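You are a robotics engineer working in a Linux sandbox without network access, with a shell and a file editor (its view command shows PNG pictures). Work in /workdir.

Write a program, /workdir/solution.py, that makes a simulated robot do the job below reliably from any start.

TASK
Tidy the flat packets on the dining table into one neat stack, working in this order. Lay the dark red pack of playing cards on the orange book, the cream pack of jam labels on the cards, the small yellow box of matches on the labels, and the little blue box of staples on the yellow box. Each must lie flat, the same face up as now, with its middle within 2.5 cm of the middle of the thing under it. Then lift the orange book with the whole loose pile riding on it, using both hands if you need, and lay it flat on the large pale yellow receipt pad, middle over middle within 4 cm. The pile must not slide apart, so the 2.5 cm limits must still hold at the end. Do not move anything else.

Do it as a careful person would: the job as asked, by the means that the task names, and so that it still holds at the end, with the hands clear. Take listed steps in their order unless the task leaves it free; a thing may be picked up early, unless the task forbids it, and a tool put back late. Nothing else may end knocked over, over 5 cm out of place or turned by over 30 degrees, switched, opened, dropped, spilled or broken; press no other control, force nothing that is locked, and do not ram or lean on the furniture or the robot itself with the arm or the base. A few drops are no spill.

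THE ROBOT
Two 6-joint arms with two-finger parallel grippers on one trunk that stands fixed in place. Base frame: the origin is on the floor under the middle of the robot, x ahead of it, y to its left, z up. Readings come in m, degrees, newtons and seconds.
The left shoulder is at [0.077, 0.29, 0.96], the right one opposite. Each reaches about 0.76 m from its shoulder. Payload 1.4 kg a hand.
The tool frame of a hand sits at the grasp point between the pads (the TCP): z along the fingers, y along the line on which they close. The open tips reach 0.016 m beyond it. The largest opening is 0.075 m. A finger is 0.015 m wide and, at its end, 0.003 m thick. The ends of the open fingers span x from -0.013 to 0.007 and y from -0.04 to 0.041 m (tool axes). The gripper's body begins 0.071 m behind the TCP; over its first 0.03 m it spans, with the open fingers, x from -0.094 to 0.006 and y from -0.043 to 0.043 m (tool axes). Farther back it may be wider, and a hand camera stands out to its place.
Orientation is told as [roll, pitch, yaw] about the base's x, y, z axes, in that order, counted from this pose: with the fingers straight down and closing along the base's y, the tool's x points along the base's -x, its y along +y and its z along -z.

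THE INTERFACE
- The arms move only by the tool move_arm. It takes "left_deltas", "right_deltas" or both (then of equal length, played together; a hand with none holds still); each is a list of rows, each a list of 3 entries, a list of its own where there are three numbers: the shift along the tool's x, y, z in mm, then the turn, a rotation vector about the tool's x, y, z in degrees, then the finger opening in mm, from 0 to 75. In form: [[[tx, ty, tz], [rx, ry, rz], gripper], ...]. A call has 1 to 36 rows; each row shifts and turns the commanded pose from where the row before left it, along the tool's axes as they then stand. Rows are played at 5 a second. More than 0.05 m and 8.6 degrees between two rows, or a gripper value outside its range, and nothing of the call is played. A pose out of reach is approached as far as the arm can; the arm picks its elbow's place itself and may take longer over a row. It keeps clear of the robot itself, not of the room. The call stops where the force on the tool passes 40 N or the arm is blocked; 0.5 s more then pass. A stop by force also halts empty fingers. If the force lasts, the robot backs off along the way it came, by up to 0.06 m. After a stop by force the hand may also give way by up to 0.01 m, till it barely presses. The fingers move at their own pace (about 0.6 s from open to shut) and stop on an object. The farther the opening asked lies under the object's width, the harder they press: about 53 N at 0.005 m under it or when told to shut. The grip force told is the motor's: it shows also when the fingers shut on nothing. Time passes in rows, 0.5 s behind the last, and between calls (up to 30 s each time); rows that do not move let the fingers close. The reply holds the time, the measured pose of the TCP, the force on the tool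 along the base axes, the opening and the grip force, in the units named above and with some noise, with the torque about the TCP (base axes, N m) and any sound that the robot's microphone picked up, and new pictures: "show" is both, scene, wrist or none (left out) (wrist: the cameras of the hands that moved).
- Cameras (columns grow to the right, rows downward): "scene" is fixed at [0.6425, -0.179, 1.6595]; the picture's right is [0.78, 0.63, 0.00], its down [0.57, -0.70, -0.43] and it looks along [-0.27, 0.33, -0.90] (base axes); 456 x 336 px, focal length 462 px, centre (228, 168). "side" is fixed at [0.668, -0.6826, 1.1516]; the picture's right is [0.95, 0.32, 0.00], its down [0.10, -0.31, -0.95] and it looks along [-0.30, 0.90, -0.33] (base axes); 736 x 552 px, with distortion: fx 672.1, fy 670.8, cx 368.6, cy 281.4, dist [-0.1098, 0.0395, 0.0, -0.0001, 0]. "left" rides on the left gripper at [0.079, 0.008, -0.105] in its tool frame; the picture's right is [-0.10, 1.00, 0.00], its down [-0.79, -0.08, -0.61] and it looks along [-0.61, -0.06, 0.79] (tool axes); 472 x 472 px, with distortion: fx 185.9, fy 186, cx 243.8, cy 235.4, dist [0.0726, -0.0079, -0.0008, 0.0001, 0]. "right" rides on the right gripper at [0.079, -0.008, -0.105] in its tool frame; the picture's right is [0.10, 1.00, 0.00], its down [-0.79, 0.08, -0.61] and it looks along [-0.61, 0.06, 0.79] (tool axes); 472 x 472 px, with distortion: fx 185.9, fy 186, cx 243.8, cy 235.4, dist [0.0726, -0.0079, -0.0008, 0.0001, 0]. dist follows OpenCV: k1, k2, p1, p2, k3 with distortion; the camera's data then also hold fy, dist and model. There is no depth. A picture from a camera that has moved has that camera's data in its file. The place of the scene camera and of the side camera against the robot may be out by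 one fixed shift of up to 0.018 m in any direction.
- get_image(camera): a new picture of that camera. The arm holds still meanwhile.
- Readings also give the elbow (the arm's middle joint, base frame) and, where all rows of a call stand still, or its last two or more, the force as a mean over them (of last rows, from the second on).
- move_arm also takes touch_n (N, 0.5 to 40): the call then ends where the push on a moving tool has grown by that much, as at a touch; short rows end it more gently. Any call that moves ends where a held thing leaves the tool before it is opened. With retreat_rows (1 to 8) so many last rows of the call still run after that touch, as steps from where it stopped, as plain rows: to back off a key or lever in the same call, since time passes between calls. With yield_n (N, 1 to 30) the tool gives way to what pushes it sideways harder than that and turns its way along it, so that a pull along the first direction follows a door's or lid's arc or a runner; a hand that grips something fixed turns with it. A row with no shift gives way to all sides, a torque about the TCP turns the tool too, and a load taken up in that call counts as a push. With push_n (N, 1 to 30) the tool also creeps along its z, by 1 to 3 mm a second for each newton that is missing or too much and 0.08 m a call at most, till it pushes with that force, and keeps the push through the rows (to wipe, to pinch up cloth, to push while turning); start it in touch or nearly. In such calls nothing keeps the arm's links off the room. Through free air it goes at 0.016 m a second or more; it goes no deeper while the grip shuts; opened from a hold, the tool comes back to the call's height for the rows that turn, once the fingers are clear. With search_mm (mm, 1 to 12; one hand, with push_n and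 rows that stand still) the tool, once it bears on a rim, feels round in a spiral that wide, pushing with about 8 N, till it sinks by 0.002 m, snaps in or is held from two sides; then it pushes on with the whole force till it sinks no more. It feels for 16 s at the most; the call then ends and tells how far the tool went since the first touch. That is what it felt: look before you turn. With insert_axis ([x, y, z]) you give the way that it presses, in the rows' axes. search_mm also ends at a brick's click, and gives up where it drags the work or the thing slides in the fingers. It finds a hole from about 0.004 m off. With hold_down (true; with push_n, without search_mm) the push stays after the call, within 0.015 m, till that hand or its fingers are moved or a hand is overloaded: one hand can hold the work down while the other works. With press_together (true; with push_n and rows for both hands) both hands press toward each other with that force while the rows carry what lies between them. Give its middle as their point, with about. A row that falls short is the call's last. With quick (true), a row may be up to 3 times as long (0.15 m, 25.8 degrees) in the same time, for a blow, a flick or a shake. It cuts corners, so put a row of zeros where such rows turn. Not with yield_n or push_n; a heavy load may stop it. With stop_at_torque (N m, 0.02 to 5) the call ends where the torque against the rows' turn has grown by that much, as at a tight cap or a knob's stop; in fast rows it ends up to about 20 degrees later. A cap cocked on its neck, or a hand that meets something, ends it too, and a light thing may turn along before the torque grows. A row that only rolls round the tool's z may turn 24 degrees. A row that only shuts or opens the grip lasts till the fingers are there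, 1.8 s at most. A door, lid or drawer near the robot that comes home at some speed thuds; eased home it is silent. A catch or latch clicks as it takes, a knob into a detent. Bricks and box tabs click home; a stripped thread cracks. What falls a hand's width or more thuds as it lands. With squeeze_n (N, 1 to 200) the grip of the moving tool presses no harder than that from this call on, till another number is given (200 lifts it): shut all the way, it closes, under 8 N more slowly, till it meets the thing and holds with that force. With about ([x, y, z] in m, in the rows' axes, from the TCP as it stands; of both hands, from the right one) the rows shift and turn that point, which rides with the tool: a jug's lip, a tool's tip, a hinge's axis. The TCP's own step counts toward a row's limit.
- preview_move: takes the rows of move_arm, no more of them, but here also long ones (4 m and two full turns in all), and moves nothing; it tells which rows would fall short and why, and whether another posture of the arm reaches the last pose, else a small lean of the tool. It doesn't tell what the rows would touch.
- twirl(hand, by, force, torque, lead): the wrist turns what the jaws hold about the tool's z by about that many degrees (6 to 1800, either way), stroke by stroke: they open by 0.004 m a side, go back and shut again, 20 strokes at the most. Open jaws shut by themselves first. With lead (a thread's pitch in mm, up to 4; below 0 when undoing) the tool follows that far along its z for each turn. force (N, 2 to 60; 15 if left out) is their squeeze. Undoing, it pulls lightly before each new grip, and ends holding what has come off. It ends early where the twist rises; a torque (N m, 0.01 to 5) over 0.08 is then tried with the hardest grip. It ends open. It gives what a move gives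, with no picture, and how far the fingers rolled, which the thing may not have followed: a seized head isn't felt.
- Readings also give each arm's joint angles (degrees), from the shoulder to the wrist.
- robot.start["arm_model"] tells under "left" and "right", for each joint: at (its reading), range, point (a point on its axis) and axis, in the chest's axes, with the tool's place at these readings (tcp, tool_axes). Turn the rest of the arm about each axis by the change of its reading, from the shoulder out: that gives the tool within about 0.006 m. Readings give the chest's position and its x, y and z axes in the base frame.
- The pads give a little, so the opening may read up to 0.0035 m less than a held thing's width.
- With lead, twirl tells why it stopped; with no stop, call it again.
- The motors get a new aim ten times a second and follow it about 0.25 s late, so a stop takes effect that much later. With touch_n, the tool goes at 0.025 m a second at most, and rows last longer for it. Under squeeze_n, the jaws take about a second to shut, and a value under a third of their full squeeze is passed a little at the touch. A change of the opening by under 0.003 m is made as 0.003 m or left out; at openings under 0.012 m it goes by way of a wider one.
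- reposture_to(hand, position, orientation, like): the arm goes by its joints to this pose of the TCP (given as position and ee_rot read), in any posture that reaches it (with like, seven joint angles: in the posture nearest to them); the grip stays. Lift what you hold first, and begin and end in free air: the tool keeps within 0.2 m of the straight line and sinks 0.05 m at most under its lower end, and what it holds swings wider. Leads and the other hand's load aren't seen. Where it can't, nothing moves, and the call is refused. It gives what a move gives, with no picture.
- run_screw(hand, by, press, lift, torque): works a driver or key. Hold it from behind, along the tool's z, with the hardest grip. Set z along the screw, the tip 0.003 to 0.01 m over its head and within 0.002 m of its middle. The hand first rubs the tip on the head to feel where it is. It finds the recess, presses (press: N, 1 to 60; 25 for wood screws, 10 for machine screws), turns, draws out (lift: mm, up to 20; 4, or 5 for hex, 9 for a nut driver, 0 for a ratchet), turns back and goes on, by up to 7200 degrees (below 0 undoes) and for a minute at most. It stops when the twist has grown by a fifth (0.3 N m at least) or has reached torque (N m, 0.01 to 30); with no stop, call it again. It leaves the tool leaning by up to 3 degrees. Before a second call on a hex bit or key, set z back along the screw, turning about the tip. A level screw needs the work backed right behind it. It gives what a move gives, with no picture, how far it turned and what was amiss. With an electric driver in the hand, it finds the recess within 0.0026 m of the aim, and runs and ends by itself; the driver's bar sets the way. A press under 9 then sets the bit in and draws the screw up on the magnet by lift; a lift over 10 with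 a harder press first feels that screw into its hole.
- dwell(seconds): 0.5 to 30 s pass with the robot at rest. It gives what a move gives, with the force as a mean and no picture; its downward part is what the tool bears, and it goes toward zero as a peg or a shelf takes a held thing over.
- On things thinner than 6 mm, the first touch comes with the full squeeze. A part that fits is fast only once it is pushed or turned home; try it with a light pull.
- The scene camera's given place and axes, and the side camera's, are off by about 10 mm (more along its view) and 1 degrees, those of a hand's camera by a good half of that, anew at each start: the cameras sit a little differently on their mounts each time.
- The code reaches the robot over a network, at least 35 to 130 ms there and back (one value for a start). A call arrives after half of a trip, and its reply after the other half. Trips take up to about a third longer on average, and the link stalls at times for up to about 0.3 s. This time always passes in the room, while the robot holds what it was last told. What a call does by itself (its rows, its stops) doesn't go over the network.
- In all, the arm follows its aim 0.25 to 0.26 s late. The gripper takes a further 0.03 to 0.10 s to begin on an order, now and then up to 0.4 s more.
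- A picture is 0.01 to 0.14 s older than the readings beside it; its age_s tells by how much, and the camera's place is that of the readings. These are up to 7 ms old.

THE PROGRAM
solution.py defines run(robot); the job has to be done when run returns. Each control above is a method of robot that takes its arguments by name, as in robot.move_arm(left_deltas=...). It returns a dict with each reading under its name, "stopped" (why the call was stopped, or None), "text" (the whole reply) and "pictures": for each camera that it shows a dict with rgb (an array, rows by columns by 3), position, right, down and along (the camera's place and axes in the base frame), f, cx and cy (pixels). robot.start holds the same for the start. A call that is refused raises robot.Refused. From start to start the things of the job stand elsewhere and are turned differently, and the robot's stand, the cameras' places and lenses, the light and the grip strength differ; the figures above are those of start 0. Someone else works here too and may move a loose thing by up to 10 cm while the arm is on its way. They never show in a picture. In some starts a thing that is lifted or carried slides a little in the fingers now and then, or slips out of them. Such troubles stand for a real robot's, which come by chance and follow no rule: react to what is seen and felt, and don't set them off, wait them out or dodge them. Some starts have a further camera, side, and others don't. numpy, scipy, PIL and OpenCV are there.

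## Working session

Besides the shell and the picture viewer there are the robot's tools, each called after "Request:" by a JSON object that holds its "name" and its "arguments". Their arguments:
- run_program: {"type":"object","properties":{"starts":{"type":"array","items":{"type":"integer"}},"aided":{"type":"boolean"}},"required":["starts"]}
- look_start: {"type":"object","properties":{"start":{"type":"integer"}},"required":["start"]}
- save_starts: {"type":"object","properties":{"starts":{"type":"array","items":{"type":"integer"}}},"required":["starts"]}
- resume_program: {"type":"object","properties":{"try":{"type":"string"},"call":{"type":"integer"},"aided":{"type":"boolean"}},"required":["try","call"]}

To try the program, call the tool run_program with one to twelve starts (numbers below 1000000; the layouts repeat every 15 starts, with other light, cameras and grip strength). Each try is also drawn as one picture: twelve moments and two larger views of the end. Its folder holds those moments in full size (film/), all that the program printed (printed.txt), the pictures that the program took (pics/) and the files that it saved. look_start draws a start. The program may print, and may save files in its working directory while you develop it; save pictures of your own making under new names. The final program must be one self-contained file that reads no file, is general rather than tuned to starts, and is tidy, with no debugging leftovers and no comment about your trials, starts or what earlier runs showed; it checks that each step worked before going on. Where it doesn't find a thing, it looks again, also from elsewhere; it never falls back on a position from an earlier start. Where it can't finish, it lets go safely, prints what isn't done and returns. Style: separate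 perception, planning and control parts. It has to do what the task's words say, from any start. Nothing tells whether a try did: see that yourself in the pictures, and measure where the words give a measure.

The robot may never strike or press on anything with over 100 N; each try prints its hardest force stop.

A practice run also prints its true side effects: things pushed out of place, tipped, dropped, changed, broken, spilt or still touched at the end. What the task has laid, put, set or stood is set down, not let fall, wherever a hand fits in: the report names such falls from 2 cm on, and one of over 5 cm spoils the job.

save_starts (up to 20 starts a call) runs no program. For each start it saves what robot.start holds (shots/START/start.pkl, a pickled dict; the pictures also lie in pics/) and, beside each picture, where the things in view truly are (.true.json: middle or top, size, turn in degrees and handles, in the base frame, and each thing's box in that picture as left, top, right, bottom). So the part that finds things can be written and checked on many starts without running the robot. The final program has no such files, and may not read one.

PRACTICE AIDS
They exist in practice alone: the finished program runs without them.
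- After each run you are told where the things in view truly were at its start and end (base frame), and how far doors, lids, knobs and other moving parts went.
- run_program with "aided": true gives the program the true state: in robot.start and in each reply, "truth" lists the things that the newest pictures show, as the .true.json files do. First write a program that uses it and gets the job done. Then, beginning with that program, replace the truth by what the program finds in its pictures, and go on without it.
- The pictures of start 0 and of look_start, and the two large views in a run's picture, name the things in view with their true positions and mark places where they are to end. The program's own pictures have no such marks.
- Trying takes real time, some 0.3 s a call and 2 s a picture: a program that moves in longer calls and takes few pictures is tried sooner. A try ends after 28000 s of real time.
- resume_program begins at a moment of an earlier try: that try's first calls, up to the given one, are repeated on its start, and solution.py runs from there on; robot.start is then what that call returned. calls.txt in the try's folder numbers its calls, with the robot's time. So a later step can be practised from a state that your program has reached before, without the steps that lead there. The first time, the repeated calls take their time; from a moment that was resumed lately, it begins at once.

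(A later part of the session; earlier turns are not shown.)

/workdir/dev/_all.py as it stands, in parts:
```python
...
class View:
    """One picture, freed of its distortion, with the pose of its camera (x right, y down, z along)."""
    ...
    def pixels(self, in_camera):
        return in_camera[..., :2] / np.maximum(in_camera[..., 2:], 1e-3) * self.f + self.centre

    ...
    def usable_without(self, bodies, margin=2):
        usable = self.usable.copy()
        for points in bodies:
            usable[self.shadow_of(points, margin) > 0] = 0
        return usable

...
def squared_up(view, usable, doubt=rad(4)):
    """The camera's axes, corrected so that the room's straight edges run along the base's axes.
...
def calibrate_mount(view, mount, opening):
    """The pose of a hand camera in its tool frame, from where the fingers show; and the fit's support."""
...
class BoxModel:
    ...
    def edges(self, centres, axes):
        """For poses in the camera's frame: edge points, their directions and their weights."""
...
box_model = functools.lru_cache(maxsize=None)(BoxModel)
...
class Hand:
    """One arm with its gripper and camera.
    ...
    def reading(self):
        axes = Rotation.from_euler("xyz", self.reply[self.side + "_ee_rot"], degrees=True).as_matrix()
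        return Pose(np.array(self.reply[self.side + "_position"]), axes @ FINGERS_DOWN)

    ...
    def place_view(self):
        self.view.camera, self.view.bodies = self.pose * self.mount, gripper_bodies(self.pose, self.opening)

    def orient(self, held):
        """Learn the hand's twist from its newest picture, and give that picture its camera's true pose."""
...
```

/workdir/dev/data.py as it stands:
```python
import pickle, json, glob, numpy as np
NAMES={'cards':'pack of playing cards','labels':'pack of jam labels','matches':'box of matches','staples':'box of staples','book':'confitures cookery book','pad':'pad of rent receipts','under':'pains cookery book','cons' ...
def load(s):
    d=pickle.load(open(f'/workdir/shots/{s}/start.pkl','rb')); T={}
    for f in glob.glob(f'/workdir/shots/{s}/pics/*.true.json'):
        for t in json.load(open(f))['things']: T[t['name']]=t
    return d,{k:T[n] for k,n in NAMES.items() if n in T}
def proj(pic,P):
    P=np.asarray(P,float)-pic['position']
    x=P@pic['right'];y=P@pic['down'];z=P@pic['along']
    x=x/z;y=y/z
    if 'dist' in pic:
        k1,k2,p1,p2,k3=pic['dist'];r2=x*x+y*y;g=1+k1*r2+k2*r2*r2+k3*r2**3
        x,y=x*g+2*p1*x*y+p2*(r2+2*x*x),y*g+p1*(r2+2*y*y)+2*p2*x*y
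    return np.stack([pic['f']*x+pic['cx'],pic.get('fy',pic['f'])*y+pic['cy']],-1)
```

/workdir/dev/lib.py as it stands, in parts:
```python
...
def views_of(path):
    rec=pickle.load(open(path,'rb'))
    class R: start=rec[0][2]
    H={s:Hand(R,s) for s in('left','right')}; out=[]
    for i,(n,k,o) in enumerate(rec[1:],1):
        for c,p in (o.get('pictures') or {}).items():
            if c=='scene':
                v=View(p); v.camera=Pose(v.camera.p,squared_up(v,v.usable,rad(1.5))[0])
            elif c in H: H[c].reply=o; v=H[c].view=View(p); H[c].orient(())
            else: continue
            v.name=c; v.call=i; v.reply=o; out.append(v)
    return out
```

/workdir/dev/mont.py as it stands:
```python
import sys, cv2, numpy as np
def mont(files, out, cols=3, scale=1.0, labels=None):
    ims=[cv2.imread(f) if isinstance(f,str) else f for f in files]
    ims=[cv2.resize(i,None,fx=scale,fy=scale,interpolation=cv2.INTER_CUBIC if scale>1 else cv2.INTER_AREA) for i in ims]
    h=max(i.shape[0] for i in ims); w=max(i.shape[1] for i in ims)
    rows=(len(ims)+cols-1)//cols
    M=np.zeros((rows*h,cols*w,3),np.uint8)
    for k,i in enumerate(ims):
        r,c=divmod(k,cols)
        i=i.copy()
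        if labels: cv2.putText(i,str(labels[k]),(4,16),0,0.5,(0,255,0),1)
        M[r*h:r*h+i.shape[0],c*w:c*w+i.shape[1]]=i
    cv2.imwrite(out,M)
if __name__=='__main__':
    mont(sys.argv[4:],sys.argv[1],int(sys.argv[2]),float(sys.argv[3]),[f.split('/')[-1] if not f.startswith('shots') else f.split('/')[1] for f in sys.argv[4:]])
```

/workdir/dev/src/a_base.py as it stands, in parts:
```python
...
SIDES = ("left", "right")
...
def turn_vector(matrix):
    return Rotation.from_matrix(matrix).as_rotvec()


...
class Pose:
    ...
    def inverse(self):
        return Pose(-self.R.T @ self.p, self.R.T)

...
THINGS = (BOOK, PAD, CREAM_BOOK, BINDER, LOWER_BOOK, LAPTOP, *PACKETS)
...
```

Request:
{"name": "run_program", "arguments": {"starts": [0,3], "aided": true}}

```text
start 0: the program ran to its end; ended at 1484 s after 677 calls; force stops 0; side effects: none; picture: runs/008_start0/film.png
truly, at the start (base frame, m): pack of playing cards middle [0.426, 0.174, 0.758], turned 180.0 degrees; confitures cookery book middle [0.57, -0.04, 0.808], turned 90.0 degrees; pack of jam labels middle [0.386, -0.152, 0.754], turned -128.0 degrees; box of matches middle [0.387, 0.074, 0.76], turned -95.0 degrees; box of staples middle [0.406, -0.01, 0.757], turned -61.0 degrees; pad of rent receipts middle [0.64, 0.18, 0.829], turned 180.0 degrees; pains cookery book middle [0.57, -0.01, 0.77], turned 90.0 degrees; conserves cookery book middle [0.64, 0.18, 0.803], turned 92.0 degrees; red display book cover middle [0.63, 0.206, 0.782], turned to -0.0 degrees (shut 0.0, open 170.0); red display book middle [0.63, 0.198, 0.765], turned -90.0 degrees; black lead middle [0.578, -0.328, 0.752]
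truly, at the end (base frame, m): pack of playing cards middle [0.667, 0.196, 0.887], turned 79.0 degrees; confitures cookery book middle [0.664, 0.15, 0.861], turned 164.0 degrees; pack of jam labels middle [0.625, 0.166, 0.839], turned 177.0 degrees; box of matches middle [0.616, 0.279, 0.845], turned -176.0 degrees; box of staples middle [0.644, 0.3, 0.801], turned 2.0 degrees; pad of rent receipts middle [0.642, 0.189, 0.829], turned -171.0 degrees; laptop lid middle [0.618, -0.449, 0.776], turned to -0.0 degrees (shut 0.0, open 130.0); black lead middle [0.578, -0.328, 0.752]; black laptop middle [0.618, -0.455, 0.76], turned -3.0 degrees; torch button middle [0.649, 0.41, 0.77], slid to -0.0 (shut 0.0, open 0.002); teaspoon middle [0.64, 0.608, 0.754], turned -100.0 degrees
truly, parts that move: red display book cover turns from 0 (shut) to 170 (open) degrees: -0 at the start, -0 to -0 on the way, -0 at the end; laptop lid turns from 0 (shut) to 130 (open) degrees: -0 at the start, -0 to -0 on the way, -0 at the end; torch button slides from 0 (shut) to 2 (open) mm: -0 at the start, -0 to -0 on the way, -0 at the end; torch crank turns from 0 (shut) to 360 (open) degrees: 0 at the start, 0 to 0 on the way, 0 at the end
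truetilt 90
[206] book place [-0.02  -0.01   0.024]
[207]   watch l ge book q 1.87 seen 0.68 [ 0.584 -0.037  0.797] yaw -1 tilt 3.3 rise 2.5 err [ 14.4   2.8 -10.6] truetilt 90
[216]   watch l ge book q 1.84 seen 0.65 [ 0.58  -0.035  0.811] yaw -2 tilt 5.2 rise 2.5 err [10.6  3.8 -6. ] truetilt 85
[222]   watch l ge book q 1.80 seen 0.60 [ 0.581 -0.034  0.888] yaw 5 tilt 3.9 rise 2.5 err [5.8 6.6 1.5] truetilt 89
[227]   watch l ge book q 1.03 seen 0.69 [0.606 0.08  0.886] yaw 3 tilt 7.4 rise 2.5 err [ 3.  10.6  7.3] truetilt 88
Setback: the book is not in the fingers as it should be.
[227] book place [-0.012 -0.004  0.024]
[228]   watch l ge book q 1.06 seen 0.66 [0.606 0.079 0.886] yaw 3 tilt 7.6 rise 2.5 err [ 3.5 10.2  6.6] truetilt 88
Setback: the book is not in the fingers as it should be.
[228] book place [-0.012 -0.004  0.024]
[229]   watch l ge book q 1.33 seen 0.64 [0.601 0.076 0.88 ] yaw -1 tilt 9.8 rise 2.5 err [-1.9  5.6  1.4] truetilt 87
[238]   watch l ge book q 1.50 seen 0.73 [0.606 0.076 0.889] yaw 0 tilt 5.5 rise 2.5 err [ 5.1  4.5 -1.9] truetilt 90
[243]   watch l ge book q 1.62 seen 0.79 [0.604 0.074 0.869] yaw 1 tilt 5.6 rise 2.5 err [ 6.1  4.5 -3.1] truetilt 89
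[246]   watch l ge book q 1.47 seen 0.77 [0.613 0.127 0.864] yaw 1 tilt 3.4 rise 2.5 err [2.4 5.1 0.2] truetilt 87
[249]   watch l ge book q 1.49 seen 0.74 [0.594 0.187 0.895] yaw -2 tilt 4.8 rise 2.5 err [-38.1  12.7  24. ] truetilt 88
[255]   watch l ge book q 1.72 seen 0.72 [0.682 0.168 0.866] yaw -8 tilt 5.1 rise 2.5 err [ 6.2  2.1 -3.1] truetilt 94
[262]   watch l ge book q 1.34 seen 0.79 [0.674 0.153 0.857] yaw -8 tilt 2.3 rise 2.5 err [10.4  3.  -5. ] truetilt 90
[271]   sight l ge book q 1.38 seen 0.88 [0.673 0.154 0.856] yaw -7 tilt 0.0 rise 2.5 err [ 9.4  3.8 -4.7] truetilt 90
[271]   glance l  labels q 0.79 seen 0.56 [0.674 0.113 0.892] yaw -7 tilt 0.0 rise -0.8 err [ 49.3 -53.4  53. ] truetilt 180
[271]   glance l staples q 0.78 seen 0.79 [0.677 0.067 0.924] yaw -97 tilt 0.0 rise -0.8 err [  33.4 -232.6  122.7] truetilt 90
Setback: cannot find the box of staples.
Setback: cannot find the box of staples.
Setback: cannot find the box of staples.
Setback: cannot find the box of staples.
Setback: cannot find the box of staples.
Setback: cannot find the box of staples.
Setback: cannot find the box of staples.
Setback: cannot find the box of staples.
Setback: cannot find the box of staples.
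Setback: cannot find the box of staples.
Setback: cannot find the box of staples.

start 3: the program ran to its end; ended at 1328 s after 462 calls; force stops 0; side effects: none; picture: runs/008_start3/film.png
truly, at the start (base frame, m): pack of playing cards middle [0.377, 0.278, 0.758], turned 180.0 degrees; confitures cookery book middle [0.57, -0.09, 0.808], turned 90.0 degrees; pack of jam labels middle [0.489, -0.244, 0.754], turned -153.0 degrees; box of matches middle [0.406, 0.09, 0.76], turned -87.0 degrees; box of staples middle [0.413, -0.019, 0.757], turned -58.0 degrees; pad of rent receipts middle [0.64, 0.13, 0.829], turned 180.0 degrees; pains cookery book middle [0.57, -0.06, 0.77], turned 90.0 degrees
truly, at the end (base frame, m): pack of playing cards middle [0.398, 0.228, 0.758], turned 179.0 degrees; confitures cookery book middle [0.57, -0.09, 0.808], turned 90.0 degrees; pack of jam labels middle [0.489, -0.244, 0.754], turned -153.0 degrees; box of matches middle [0.406, 0.09, 0.76], turned -87.0 degrees; box of staples middle [0.413, -0.019, 0.757], turned -58.0 degrees; pad of rent receipts middle [0.643, 0.126, 0.829], turned -178.0 degrees; black lead middle [0.578, -0.378, 0.752]; laptop lid middle [0.618, -0.499, 0.776], turned to -0.0 degrees (shut 0.0, open 130.0); black laptop middle [0.618, -0.505, 0.76], turned -3.0 degrees; teaspoon middle [0.64, 0.558, 0.754], turned -100.0 degrees
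truly, parts that move: laptop lid turns from 0 (shut) to 130 (open) degrees: -0 at the start, -0 to -0 on the way, -0 at the end; torch button slides from 0 (shut) to 2 (open) mm: -0 at the start, -0 to -0 on the way, -0 at the end; red display book cover turns from 0 (shut) to 170 (open) degrees: -0 at the start, -0 to -0 on the way, -0 at the end; torch crank turns from 0 (shut) to 360 (open) degrees: 0 at the start, 0 to 0 on the way, 0 at the end
 cards q 1.23 seen 1.00 [0.392 0.258 0.756] yaw 179 tilt 0.0 rise 15.0 err [-6.3 29.6 -1.8] truetilt 0
[410] pick pack of playing cards left lean 0.0 width 0.06
[414]   sight l g cards q 2.04 seen 0.93 [0.398 0.23  0.758] yaw -91 tilt 0.0 rise 0.5 err [ 0.4  1.9 -0.2] truetilt 0
[414]   glance l matches q 2.13 seen 1.00 [0.408 0.087 0.758] yaw -88 tilt 0.0 rise 0.8 err [ 1.6 -3.1 -1.8] truetilt 0
[414]   glance l staples q 1.52 seen 0.50 [ 0.414 -0.023  0.757] yaw -58 tilt 0.0 rise 0.8 err [ 1.  -4.2  0.1] truetilt 0
[415] pick pack of playing cards right lean 35.0 width 0.06
[420]   sight r g cards q 1.24 seen 1.00 [0.391 0.257 0.757] yaw 179 tilt 0.0 rise 15.0 err [-6.8 28.6 -1.2] truetilt 0
[423] pick pack of playing cards left lean 0.0 width 0.06
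[427]   sight l g cards q 2.03 seen 0.93 [0.399 0.23  0.758] yaw -91 tilt 0.0 rise 0.8 err [ 0.7  2.1 -0.5] truetilt 0
[427]   glance l matches q 2.11 seen 1.00 [0.408 0.087 0.757] yaw -88 tilt 0.0 rise 1.3 err [ 2.1 -3.1 -2.9] truetilt 0
[427]   glance l staples q 1.49 seen 0.50 [ 0.41  -0.024  0.757] yaw -59 tilt 0.0 rise 1.3 err [-2.5 -4.6  0.1] truetilt 0
[428] pick pack of playing cards right lean 35.0 width 0.06
[433]   sight r g cards q 1.25 seen 1.00 [0.392 0.257 0.756] yaw 180 tilt 0.0 rise 15.0 err [-6.1 29.4 -2.2] truetilt 0
[436] pick pack of playing cards left lean 0.0 width 0.06
[440]   sight l g cards q 2.00 seen 0.95 [0.399 0.23  0.758] yaw -91 tilt 0.0 rise 1.3 err [ 0.7  2.  -0.3] truetilt 0
[440]   glance l matches q 2.12 seen 1.00 [0.408 0.087 0.757] yaw -88 tilt 0.0 rise 1.5 err [ 2.2 -3.1 -3. ] truetilt 0
[440]   glance l staples q 1.50 seen 0.53 [ 0.414 -0.021  0.758] yaw -58 tilt 0.0 rise 1.5 err [ 0.6 -1.6  0.7] truetilt 0
[441] pick pack of playing cards right lean 35.0 width 0.06
[446]   sight r g cards q 1.20 seen 1.00 [0.392 0.258 0.756] yaw 179 tilt 0.0 rise 15.0 err [-5.9 29.6 -1.7] truetilt 0
[449] pick pack of playing cards left lean 0.0 width 0.06
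[453]   sight l g cards q 2.01 seen 0.95 [0.399 0.23  0.758] yaw -91 tilt 0.0 rise 1.5 err [0.9 1.6 0.4] truetilt 0
[453]   glance l matches q 2.12 seen 1.00 [0.408 0.086 0.758] yaw -88 tilt 0.0 rise 1.1 err [ 2.2 -3.6 -2.2] truetilt 0
[453]   glance l staples q 1.52 seen 0.46 [ 0.411 -0.026  0.757] yaw -60 tilt 0.0 rise 1.1 err [-1.9 -6.8 -0.2] truetilt 0
[454] pick pack of playing cards right lean 35.0 width 0.06
[459]   sight r g cards q 1.21 seen 1.00 [0.392 0.258 0.757] yaw 179 tilt 0.0 rise 15.0 err [-6.2 30.1 -1.1] truetilt 0
```

```bash
cd /workdir; head -62 runs/008_start0/printed.txt | cut -c1-150; echo; head -30 runs/008_start3/printed.txt | cut -c1-150
```

```text
[18] pick pack of playing cards right lean 35.0 width 0.06
[22]   sight r g cards q 1.95 seen 1.00 [0.42  0.182 0.762] yaw -90 tilt 0.0 rise 0.0 err [-5.9  7.8  4.4] truetilt 0
[27]   sight r g cards q 1.78 seen 1.00 [0.419 0.182 0.759] yaw -90 tilt 0.0 rise -4.4 err [-6.6  8.2  1.1] truetilt 0
[27]   glance r matches q 1.78 seen 0.48 [0.379 0.079 0.76 ] yaw 86 tilt 0.0 rise -5.5 err [-7.7  5.4 -0.4] truetilt 0
[43]   held r g cards q 1.70 seen 0.72 [0.422 0.183 0.831] yaw -92 tilt 3.4 rise -5.5 err [-5.5  7.3  2. ] truetilt 1
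[43] lay pack of playing cards on orange book [ 0.5702 -0.0364  0.834 ] 179.9395
[46]   held r g cards q 1.91 seen 0.81 [ 0.566 -0.035  0.881] yaw -177 tilt 1.7 rise -5.5 err [ 3.9  1.9 -2.4] truetilt 1
[46]   sight r ge book q 2.21 seen 0.48 [ 0.572 -0.039  0.806] yaw -0 tilt 0.0 rise -5.5 err [ 1.6  1.  -2. ] truetilt 90
[48]   held r g cards q 2.06 seen 0.81 [ 0.57  -0.039  0.849] yaw -179 tilt 0.6 rise -3.5 err [ 4.7  1.6 -0.8] truetilt 0
[59]   sight r ge book q 2.28 seen 0.65 [ 0.56  -0.035  0.813] yaw -0 tilt 0.0 rise -3.5 err [-9.8  4.6  4.9] truetilt 90
[59]   sight r g cards q 2.26 seen 1.00 [ 0.57  -0.04   0.827] yaw 179 tilt 0.0 rise -8.4 err [ 2.4  2.5 -6.6] truetilt 0
[59] pick pack of jam labels right lean 30.0 width 0.06
[63]   sight r  labels q 2.28 seen 1.00 [ 0.385 -0.149  0.752] yaw 53 tilt 0.0 rise -1.9 err [-0.6  3.1 -1.7] truetilt 0
[63]   glance r matches q 1.50 seen 0.45 [0.387 0.083 0.76 ] yaw 85 tilt 0.0 rise -0.1 err [ 0.2  9.2 -0.4] truetilt 0
[63]   glance r staples q 1.63 seen 0.71 [ 0.406 -0.003  0.757] yaw -62 tilt 0.0 rise -0.1 err [-0.   6.9 -0. ] truetilt 0
[66]   sight r  labels q 2.27 seen 1.00 [ 0.385 -0.147  0.754] yaw 53 tilt 0.0 rise -0.1 err [-1.2  4.8 -0. ] truetilt 0
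[66]   glance r staples q 1.32 seen 0.48 [ 0.404 -0.005  0.759] yaw -62 tilt 0.0 rise -0.1 err [-1.6  5.3  1.6] truetilt 0
[79]   held r  labels q 2.04 seen 0.78 [ 0.383 -0.148  0.814] yaw 52 tilt 2.1 rise -0.1 err [-1.   5.6  0.6] truetilt 2
[79] lay pack of jam labels on pack of playing cards [ 0.5704 -0.0405  0.846 ] -0.6005
[82]   held r  labels q 2.12 seen 0.80 [ 0.57  -0.042  0.909] yaw 0 tilt 1.2 rise -0.1 err [4.1 4.8 2.4] truetilt 2
[82]   sight r ge book q 2.16 seen 0.45 [ 0.572 -0.036  0.811] yaw 0 tilt 0.0 rise -0.1 err [1.7 4.5 3.2] truetilt 90
[82]   sight r g cards q 1.65 seen 1.00 [ 0.571 -0.038  0.834] yaw 179 tilt 0.0 rise -3.3 err [ 2.8  4.6 -0.2] truetilt 0
[87]   held r  labels q 2.23 seen 0.78 [ 0.567 -0.04   0.849] yaw -1 tilt 1.1 rise -3.1 err [ 2.3  4.6 -0.1] truetilt 1
[97]   sight r ge book q 2.28 seen 0.67 [ 0.573 -0.036  0.808] yaw 0 tilt 0.0 rise -3.1 err [3.5 3.6 0.1] truetilt 90
[97]   sight r  labels q 2.39 seen 1.00 [ 0.568 -0.04   0.845] yaw -1 tilt 0.0 rise -3.2 err [ 4.7  3.7 -0.6] truetilt 0
[97] pick box of matches right lean 30.0 width 0.05
[102]   sight r matches q 2.16 seen 1.00 [0.381 0.08  0.76 ] yaw 86 tilt 0.0 rise -2.6 err [-6.   6.2 -0.4] truetilt 0
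[102]   glance r staples q 2.14 seen 0.55 [ 0.4   -0.005  0.756] yaw -61 tilt 0.0 rise -2.2 err [-6.   5.2 -1. ] truetilt 0
[105]   sight r matches q 2.12 seen 1.00 [0.382 0.08  0.76 ] yaw 86 tilt 0.0 rise -2.2 err [-4.7  5.9 -0.1] truetilt 0
[105]   glance r staples q 2.11 seen 0.71 [ 0.401 -0.005  0.756] yaw -61 tilt 0.0 rise -2.1 err [-4.6  5.  -1.1] truetilt 0
[118]   held r matches q 1.97 seen 0.62 [0.383 0.08  0.824] yaw 86 tilt 0.0 rise -2.1 err [-4.   5.7  1.2] truetilt 0
[118] lay box of matches on pack of jam labels [ 0.5677 -0.0403  0.86  ] -0.6271
[121]   held r matches q 1.85 seen 0.67 [ 0.566 -0.038  0.927] yaw -0 tilt 2.0 rise -2.1 err [3.5 1.1 0.9] truetilt 2
[121]   sight r ge book q 2.22 seen 0.50 [ 0.571 -0.039  0.809] yaw 0 tilt 0.0 rise -2.1 err [1.4 0.8 0.6] truetilt 90
[121]   sight r  labels q 2.40 seen 1.00 [ 0.567 -0.043  0.845] yaw -1 tilt 0.0 rise -2.6 err [ 3.7  1.1 -0.8] truetilt 0
[126]   held r matches q 1.88 seen 0.67 [ 0.569 -0.041  0.878] yaw -1 tilt 0.3 rise -1.9 err [3.9 1.8 0.8] truetilt 1
[139]   sight r ge book q 2.28 seen 0.62 [ 0.572 -0.038  0.809] yaw 0 tilt 0.0 rise -1.9 err [1.7 1.8 0.6] truetilt 90
[139]   sight r matches q 2.22 seen 1.00 [ 0.568 -0.042  0.858] yaw -0 tilt 0.0 rise -2.5 err [ 3.7  2.  -1.8] truetilt 0
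[139] pick box of staples right lean 40.0 width 0.06
[144]   sight r staples q 1.95 seen 1.00 [ 0.404 -0.004  0.759] yaw -60 tilt 0.0 rise -0.7 err [-1.7  5.8  1.7] truetilt 0
[146]   sight r staples q 1.83 seen 0.85 [ 0.406 -0.004  0.758] yaw -60 tilt 0.0 rise -1.9 err [-0.5  5.9  0.6] truetilt 0
[157]   held r staples q 1.68 seen 0.64 [ 0.406 -0.003  0.823] yaw -59 tilt 1.0 rise -2.0 err [0.6 7.1 0.8] truetilt 1
[157] lay box of staples on box of matches [ 0.5677 -0.042   0.8775] -15.4545
[160]   held r staples q 1.69 seen 0.64 [ 0.565 -0.043  0.943] yaw -15 tilt 1.7 rise -2.0 err [-0.4  2.3  1.6] truetilt 1
[160]   sight r ge book q 2.19 seen 0.57 [ 0.569 -0.039  0.809] yaw 0 tilt 0.0 rise -2.0 err [-0.9  0.9  1. ] truetilt 90
[160]   sight r matches q 2.26 seen 1.00 [ 0.563 -0.041  0.858] yaw -0 tilt 0.0 rise -3.0 err [-1.   3.3 -1.6] truetilt 0
[163]   held r staples q 1.71 seen 0.64 [ 0.564 -0.04   0.892] yaw -15 tilt 1.5 rise -1.4 err [-2.5  3.8  2.7] truetilt 1
[176]   sight r ge book q 2.07 seen 0.50 [ 0.567 -0.037  0.809] yaw 0 tilt 0.0 rise -1.4 err [-3.3  3.   0.9] truetilt 90
[176]   sight r staples q 2.12 seen 1.00 [ 0.563 -0.041  0.877] yaw -16 tilt 0.0 rise -2.3 err [-2.7  4.3 -0. ] truetilt 0
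[183]   sight r ge book q 1.63 seen 0.61 [ 0.569 -0.046  0.81 ] yaw -1 tilt 0.0 rise -1.8 err [-1.4 -6.2  2.1] truetilt 90
[185]   sight r ge book q 1.59 seen 0.76 [ 0.569 -0.04   0.809] yaw 0 tilt 0.0 rise -3.8 err [-0.7 -0.3  1. ] truetilt 90
[185] book heading 73.7559 [ -2.5948  65.3747 104.5739 -66.5901  13.9723  80.1285]
[206]   sight l ipt pad q 2.17 seen 1.00 [0.645 0.184 0.826] yaw -90 tilt 0.0 rise 0.0 err [ 5.1  3.8 -2.5] truetilt 0
[206]   glance l the pad q 2.11 seen 0.65 [0.639 0.183 0.806] yaw 0 tilt 0.0 rise 2.5 err [-0.6  2.9  3.2] truetilt 90
[206] book place [-0.02  -0.01   0.024]
[207]   watch l ge book q 1.87 seen 0.68 [ 0.584 -0.037  0.797] yaw -1 tilt 3.3 rise 2.5 err [ 14.4   2.8 -10.6] truetilt 90
[216]   watch l ge book q 1.84 seen 0.65 [ 0.58  -0.035  0.811] yaw -2 tilt 5.2 rise 2.5 err [10.6  3.8 -6. ] truetilt 85
[222]   watch l ge book q 1.80 seen 0.60 [ 0.581 -0.034  0.888] yaw 5 tilt 3.9 rise 2.5 err [5.8 6.6 1.5] truetilt 89
[227]   watch l ge book q 1.03 seen 0.69 [0.606 0.08  0.886] yaw 3 tilt 7.4 rise 2.5 err [ 3.  10.6  7.3] truetilt 88
Setback: the book is not in the fingers as it should be.
[227] book place [-0.012 -0.004  0.024]
[228]   watch l ge book q 1.06 seen 0.66 [0.606 0.079 0.886] yaw 3 tilt 7.6 rise 2.5 err [ 3.5 10.2  6.6] truetilt 88

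[19] pick pack of playing cards left lean 20.0 width 0.06
[23]   sight l g cards q 2.19 seen 1.00 [0.379 0.273 0.751] yaw 90 tilt 0.0 rise 0.0 err [ 2.  -4.7 -6.5] truetilt 0
[23]   glance l matches q 1.51 seen 1.00 [0.37  0.153 0.755] yaw 0 tilt 0.0 rise 6.5 err [-35.7  62.6  -4.8] truetilt 0
[23]   glance l staples q 1.12 seen 1.00 [ 0.417 -0.034  0.756] yaw -58 tilt 0.0 rise 6.5 err [  4.1 -15.2  -1.2] truetilt 0
[26]   sight l g cards q 1.77 seen 0.56 [0.372 0.361 0.768] yaw 90 tilt 0.0 rise 6.5 err [-25.3 133.5   9.8] truetilt 0
[26]   glance l matches q 1.14 seen 1.00 [0.369 0.14  0.742] yaw -2 tilt 0.0 rise -3.3 err [-36.8  49.8 -18. ] truetilt 0
[26]   glance l staples q 0.91 seen 1.00 [ 0.414 -0.021  0.752] yaw -59 tilt 0.0 rise -3.3 err [ 1.2 -2.3 -4.7] truetilt 0
[28] pick pack of playing cards left lean 40.0 width 0.06
[33]   sight l g cards q 1.71 seen 0.79 [0.364 0.331 0.761] yaw 90 tilt 0.0 rise -3.3 err [-33.1 104.3   2.8] truetilt 0
[33] pick pack of playing cards left lean 40.0 width 0.06
[37]   sight l g cards q 1.40 seen 1.00 [0.364 0.326 0.761] yaw 90 tilt 0.0 rise -6.1 err [-33.3  99.3   3.3] truetilt 0
[40]   sight l g cards q 1.80 seen 0.43 [0.394 0.227 0.748] yaw 90 tilt 0.0 rise -9.5 err [-2.9 -0.2 -9.5] truetilt 0
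[44] pick pack of playing cards right lean 35.0 width 0.06
[49]   sight r g cards q 1.70 seen 1.00 [0.394 0.25  0.767] yaw 89 tilt 0.0 rise 0.0 err [-3.3 23.   9.4] truetilt 0
[51] pick pack of playing cards left lean 40.0 width 0.06
[55]   sight l g cards q 1.85 seen 1.00 [0.399 0.218 0.752] yaw 90 tilt 0.0 rise 0.1 err [ 1.7 -8.9 -6.4] truetilt 0
[55]   glance l matches q 1.39 seen 1.00 [0.409 0.078 0.761] yaw -87 tilt 0.0 rise 6.5 err [  2.6 -12.    0.8] truetilt 0
[55]   glance l staples q 1.02 seen 1.00 [ 0.416 -0.038  0.757] yaw -57 tilt 0.0 rise 6.5 err [  3.1 -18.5  -0. ] truetilt 0
[56] pick pack of playing cards right lean 35.0 width 0.06
[61]   sight r g cards q 1.70 seen 1.00 [0.389 0.244 0.758] yaw 89 tilt 0.0 rise -9.4 err [-7.6 16.7 -0.4] truetilt 0
[61] pick pack of playing cards right lean 35.0 width 0.06
[65]   sight r g cards q 1.66 seen 1.00 [0.389 0.244 0.747] yaw 89 tilt 0.0 rise -9.0 err [ -7.8  16.6 -10.8] truetilt 0
[70]   sight r g cards q 1.29 seen 0.95 [0.4   0.273 0.745] yaw 0 tilt 0.0 rise 1.8 err [ -1.6  39.3 -13.2] truetilt 0
[75] pick pack of playing cards left lean 40.0 width 0.06
[79]   sight l g cards q 1.99 seen 1.00 [0.402 0.229 0.753] yaw 89 tilt 0.0 rise 6.5 err [ 4.4  0.7 -5.1] truetilt 0
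[79]   glance l matches q 2.05 seen 0.67 [0.414 0.083 0.758] yaw -87 tilt 0.0 rise 11.6 err [ 8.3 -7.  -2.3] truetilt 0
[80] pick pack of playing cards right lean 35.0 width 0.06
[85]   sight r g cards q 1.18 seen 1.00 [0.392 0.258 0.758] yaw 179 tilt 0.0 rise 15.0 err [-6.2 30.  -0.3] truetilt 0
[88] pick pack of playing cards left lean 0.0 width 0.06
[92]   sight l g cards q 2.01 seen 0.93 [0.398 0.229 0.769] yaw 89 tilt 0.0 rise 11.6 err [ 0.4  1.  11.2] truetilt 0
```

```bash
cd /workdir/dev && cat > show.py <<'E'
"""show.py rundir call [call ...] : pictures with the sightings drawn in"""
from lib import *
BY={t.name:t for t in THINGS}
rec=pickle.load(open(f'../runs/{sys.argv[1]}/rec.pkl','rb'))
notes=[n for _,k,_ in rec for n in k.get('notes',[])]
ims=[]
for c in map(int,sys.argv[2:]):
    o=rec[c][2]
    for side,p in (o.get('pictures') or {}).items():
        v=View(p); im=cv2.resize(v.rgb[...,::-1],None,fx=1.5,fy=1.5,interpolation=cv2.INTER_CUBIC)
        for n in notes:
            if n[1]==c and n[2]==side:
                cam=Pose(n[6],n[7]); th=BY[n[3]]; m=box_model(th,110)
                P,_,w,_=m.edges(((n[4]-cam.p)@cam.R)[None],(cam.R.T@n[5])[None])
                for u,ww in zip(v.pixels(P[0]),w[0]):
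                    if ww>0 and abs(u).max()<5000: cv2.circle(im,tuple(np.rint((u+.5)*1.5-.5).astype(int).tolist()),1,(0,255,0) if n[0]!='glance' else (255,255,0),-1)
        im=np.ascontiguousarray(im[::-1,::-1]); cv2.putText(im,f'{c} {side}',(5,20),0,0.7,(0,0,255),2); ims.append(im)
while len(ims)%2 and len(ims)>1: ims.append(ims[0]*0)
n=3 if len(ims)%3==0 else min(2,len(ims))
cv2.imwrite('m.png',np.vstack([np.hstack(ims[i:i+n]) for i in range(0,len(ims),n)]))
E
OMP_NUM_THREADS=1 python3 show.py 008_start3 23 26 33 49 70 85
```

```text
(no output)
```

View /workdir/dev/m.png

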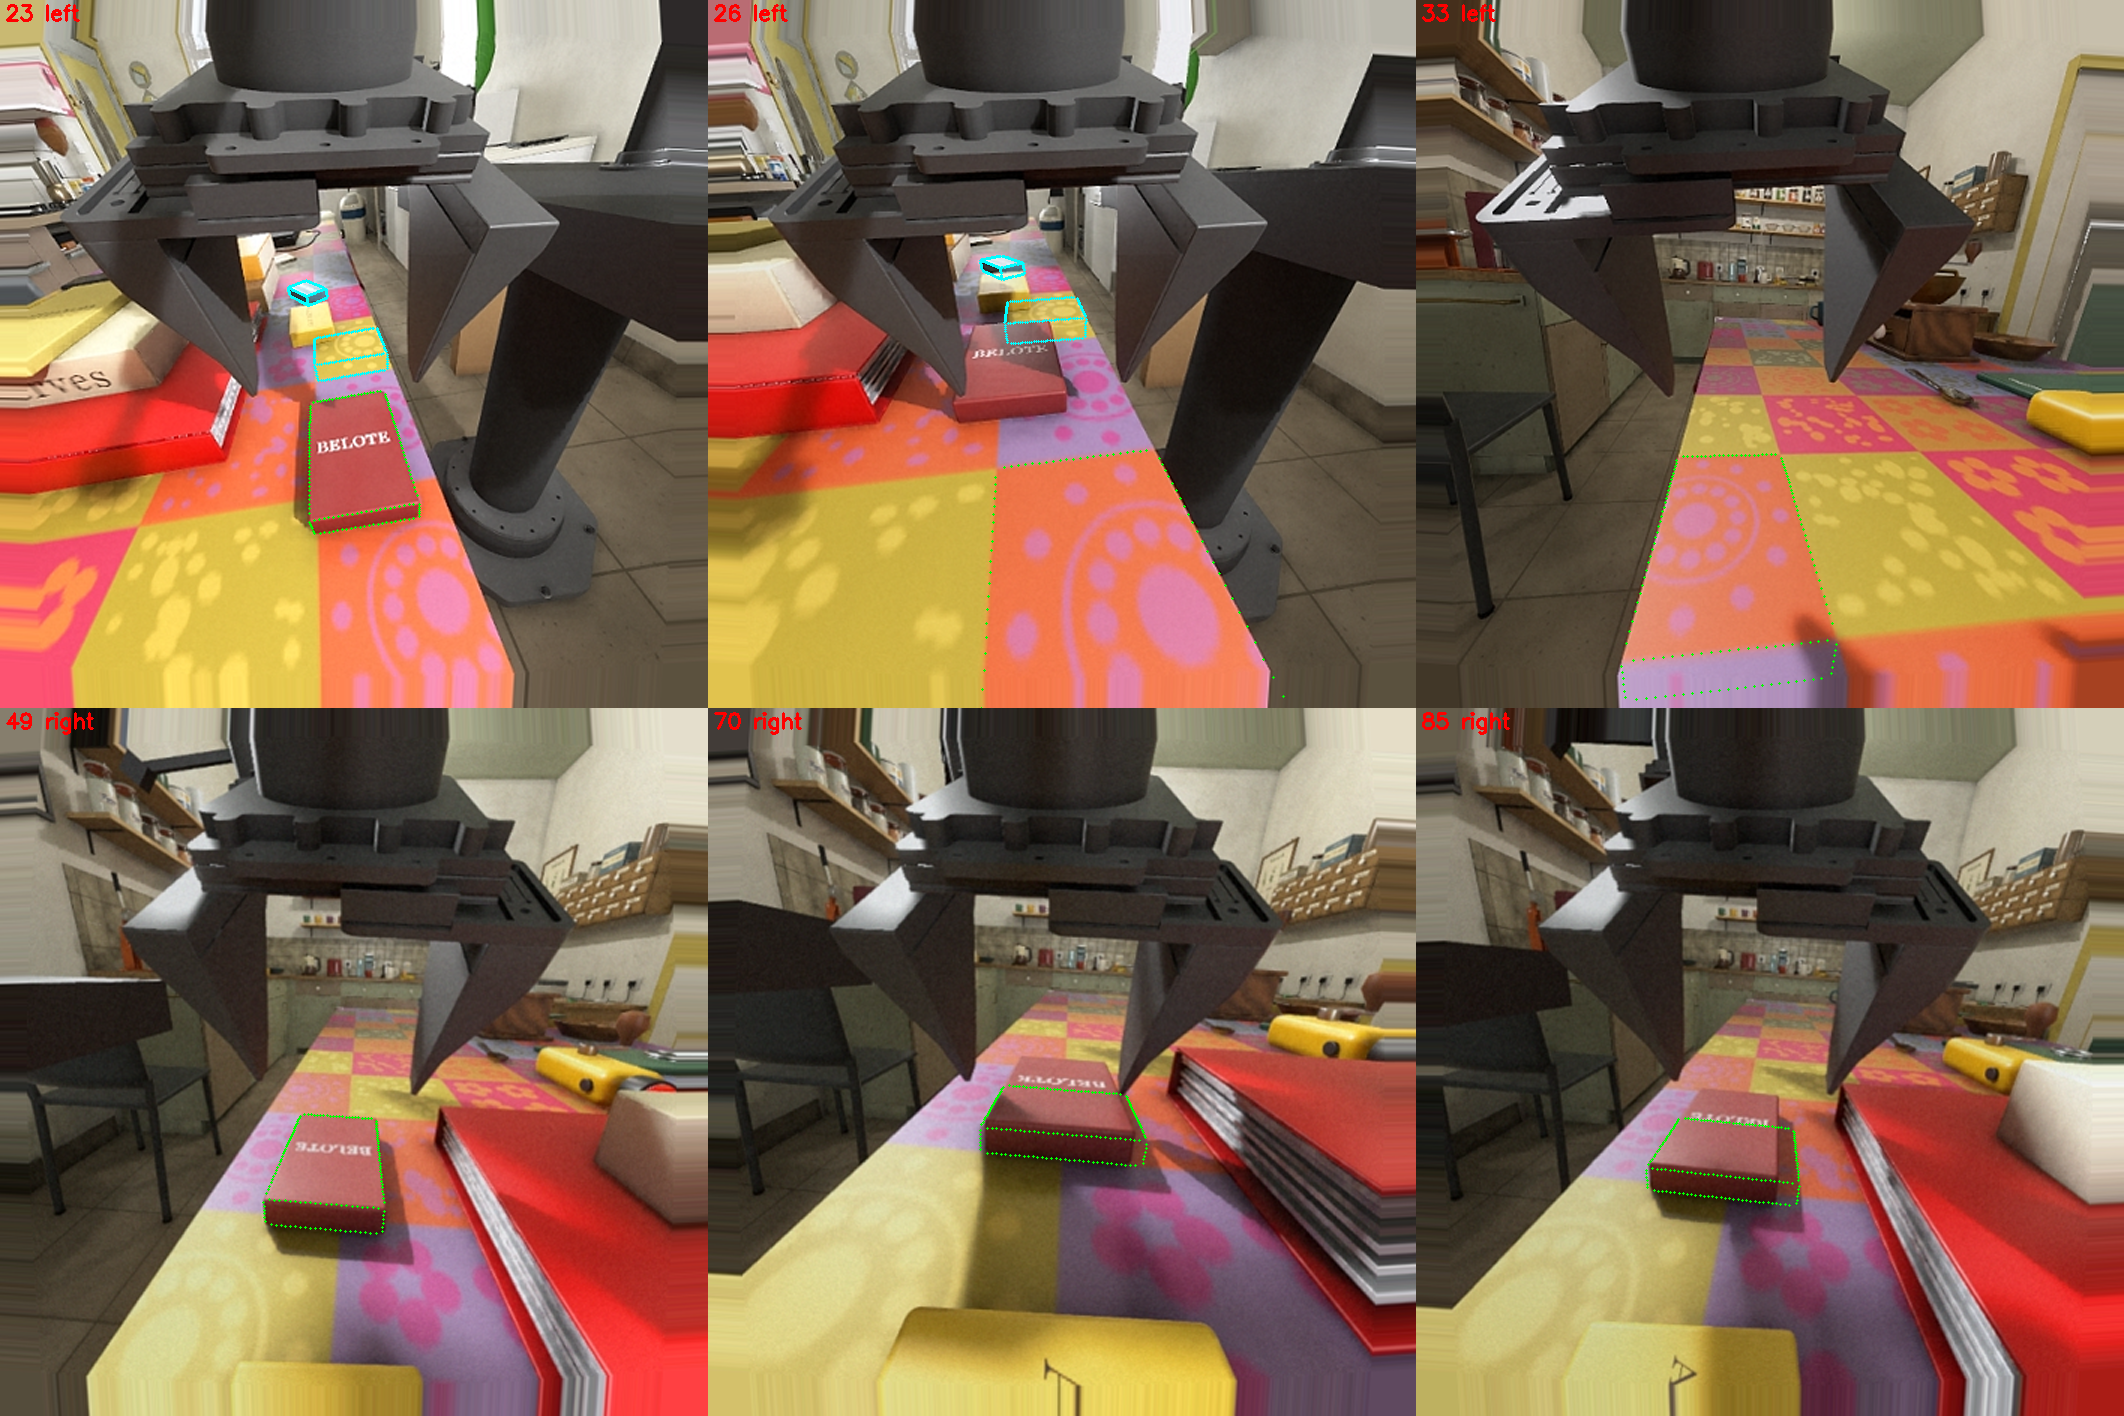

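```bash
cd /workdir/dev && cat > tw.py <<'E'
from lib import *
rec=pickle.load(open(f'../runs/{sys.argv[1]}/rec.pkl','rb'))
class R: start=rec[0][2]
H={s:Hand(R,s) for s in SIDES}
for s,h in H.items():
    v=View(R.start['pictures'][s]); g=h.reading.inverse()*v.camera
    print(s,'mount',(g.inverse()*h.mount).p*1000,np.degrees(turn_vector((g.inverse()*h.mount).R)),calibrate_mount(v,g,h.opening)[1])
for i,(n,k,o) in enumerate(rec[1:int(sys.argv[2])],1):
    for c,p in (o.get('pictures') or {}).items():
        h=H[c]; h.reply=o; h.view=View(p); h.place_view()
        ax,doubt=squared_up(h.view,h.view.usable_without(h.view.bodies,6)); tw=h.reading.R.T@ax@h.mount.R.T
        h.orient(())
        print(i,c,h.reading.p,np.degrees(turn_vector(tw)).round(1),'doubt',round(math.degrees(doubt),2),'q',np.round(o[c+'_joint angles']),'age',p.get('age_s'))
E
OMP_NUM_THREADS=1 python3 tw.py 008_start3 100
```

```text
left mount [-3.369  1.716  5.433] [-0.062  0.045  0.152] 0.8580870174727508
right mount [-2.084 -2.665 -1.227] [ 0.02  -0.19  -0.326] 0.8527895864000445
5 left [0.376 0.301 0.97 ] [ 0.4 -4.  -4.4] doubt 0.12 q [ 0. 19.  0. 84. 76. 89. -5.] age 0.049
7 left [0.378 0.1   0.972] [ 2.  -3.1 -4.4] doubt 0.12 q [30. 32.  0. 65. 82. 90. 25.] age 0.047
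9 left [0.42  0.12  1.019] [ 1.5 -2.9 -5.3] doubt 0.09 q [ 31.  14.   0.  83.  57. 108.  24.] age 0.034
14 right [ 0.379 -0.021  0.972] [ 2.7  1.4 -0.6] doubt 0.14 q [38. 38.  0. 56. 80. 92. 38.] age 0.039
16 right [ 0.401 -0.22   0.967] [ 1.6  2.2 -0.5] doubt 0.17 q [11. 21.  0. 82. 71. 89. 12.] age 0.037
18 right [ 0.4   -0.151  1.018] [ 1.8  2.3 -1.2] doubt 0.11 q [ 28.  -0.   0. 101.  46. 104.  23.] age 0.034
23 left [0.38  0.29  0.841] [-4.2 -0.9 -3.3] doubt 0.11 q [  1.  16.   0. 119.  44.  73. -94.] age 0.034
26 left [0.38  0.277 0.789] [-4.  -1.  -3.1] doubt 0.14 q [  2.  27.   0. 116.  40.  71. -93.] age 0.023
33 left [0.371 0.352 0.837] [ 2.4  1.  -6.5] doubt 0.09 q [  3.  16.   0. 123.  39. 128.  87.] age 0.048
37 left [0.362 0.324 0.843] [ 2.3  1.4 -6.9] doubt 0.08 q [  9.  22.   0. 114.  55. 129.  97.] age 0.047
40 left [0.363 0.318 0.803] [ 2.3  1.4 -6.9] doubt 0.08 q [ 11.  28.   0. 117.  47. 130.  99.] age 0.032
49 right [0.397 0.221 0.845] [-0.5  3.6  0.7] doubt 0.11 q [ 53.  74.   0.  22.  51.  68. -29.] age 0.038
55 left [0.396 0.26  0.84 ] [-3.5 -0.5 -1.9] doubt 0.09 q [  -6.   21.    0.  116.   45.   49. -104.] age 0.025
61 right [0.4   0.211 0.851] [-0.8  3.5  0.8] doubt 0.11 q [ 53.  67.   0.  36.  44.  69. -31.] age 0.024
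65 right [0.387 0.233 0.835] [ 0.4  1.7 -0. ] doubt 0.11 q [ 55.  80.   0.  13.  54.  70. -29.] age 0.02
70 right [0.389 0.237 0.794] [-0.8  3.3  0.7] doubt 0.12 q [ 55.  80.   0.  22.  45.  70. -28.] age 0.035
79 left [0.393 0.273 0.832] [ 0.5 -3.8 -4.3] doubt 0.08 q [  4.   4.   0. 145.  -9.  89.   1.] age 0.019
85 right [0.405 0.22  0.825] [-0.8  3.7  0.7] doubt 0.12 q [ 53.  73.   0.  30.  44.  70. -30.] age 0.035
92 left [0.39  0.258 0.826] [ 1.6 -4.  -4.2] doubt 0.11 q [ 7. 34.  0. 97. 53. 90.  2.] age 0.044
98 right [0.4   0.219 0.826] [-0.5  3.5  0.6] doubt 0.12 q [ 53.  70.   0.  36.  41.  70. -29.] age 0.04
```

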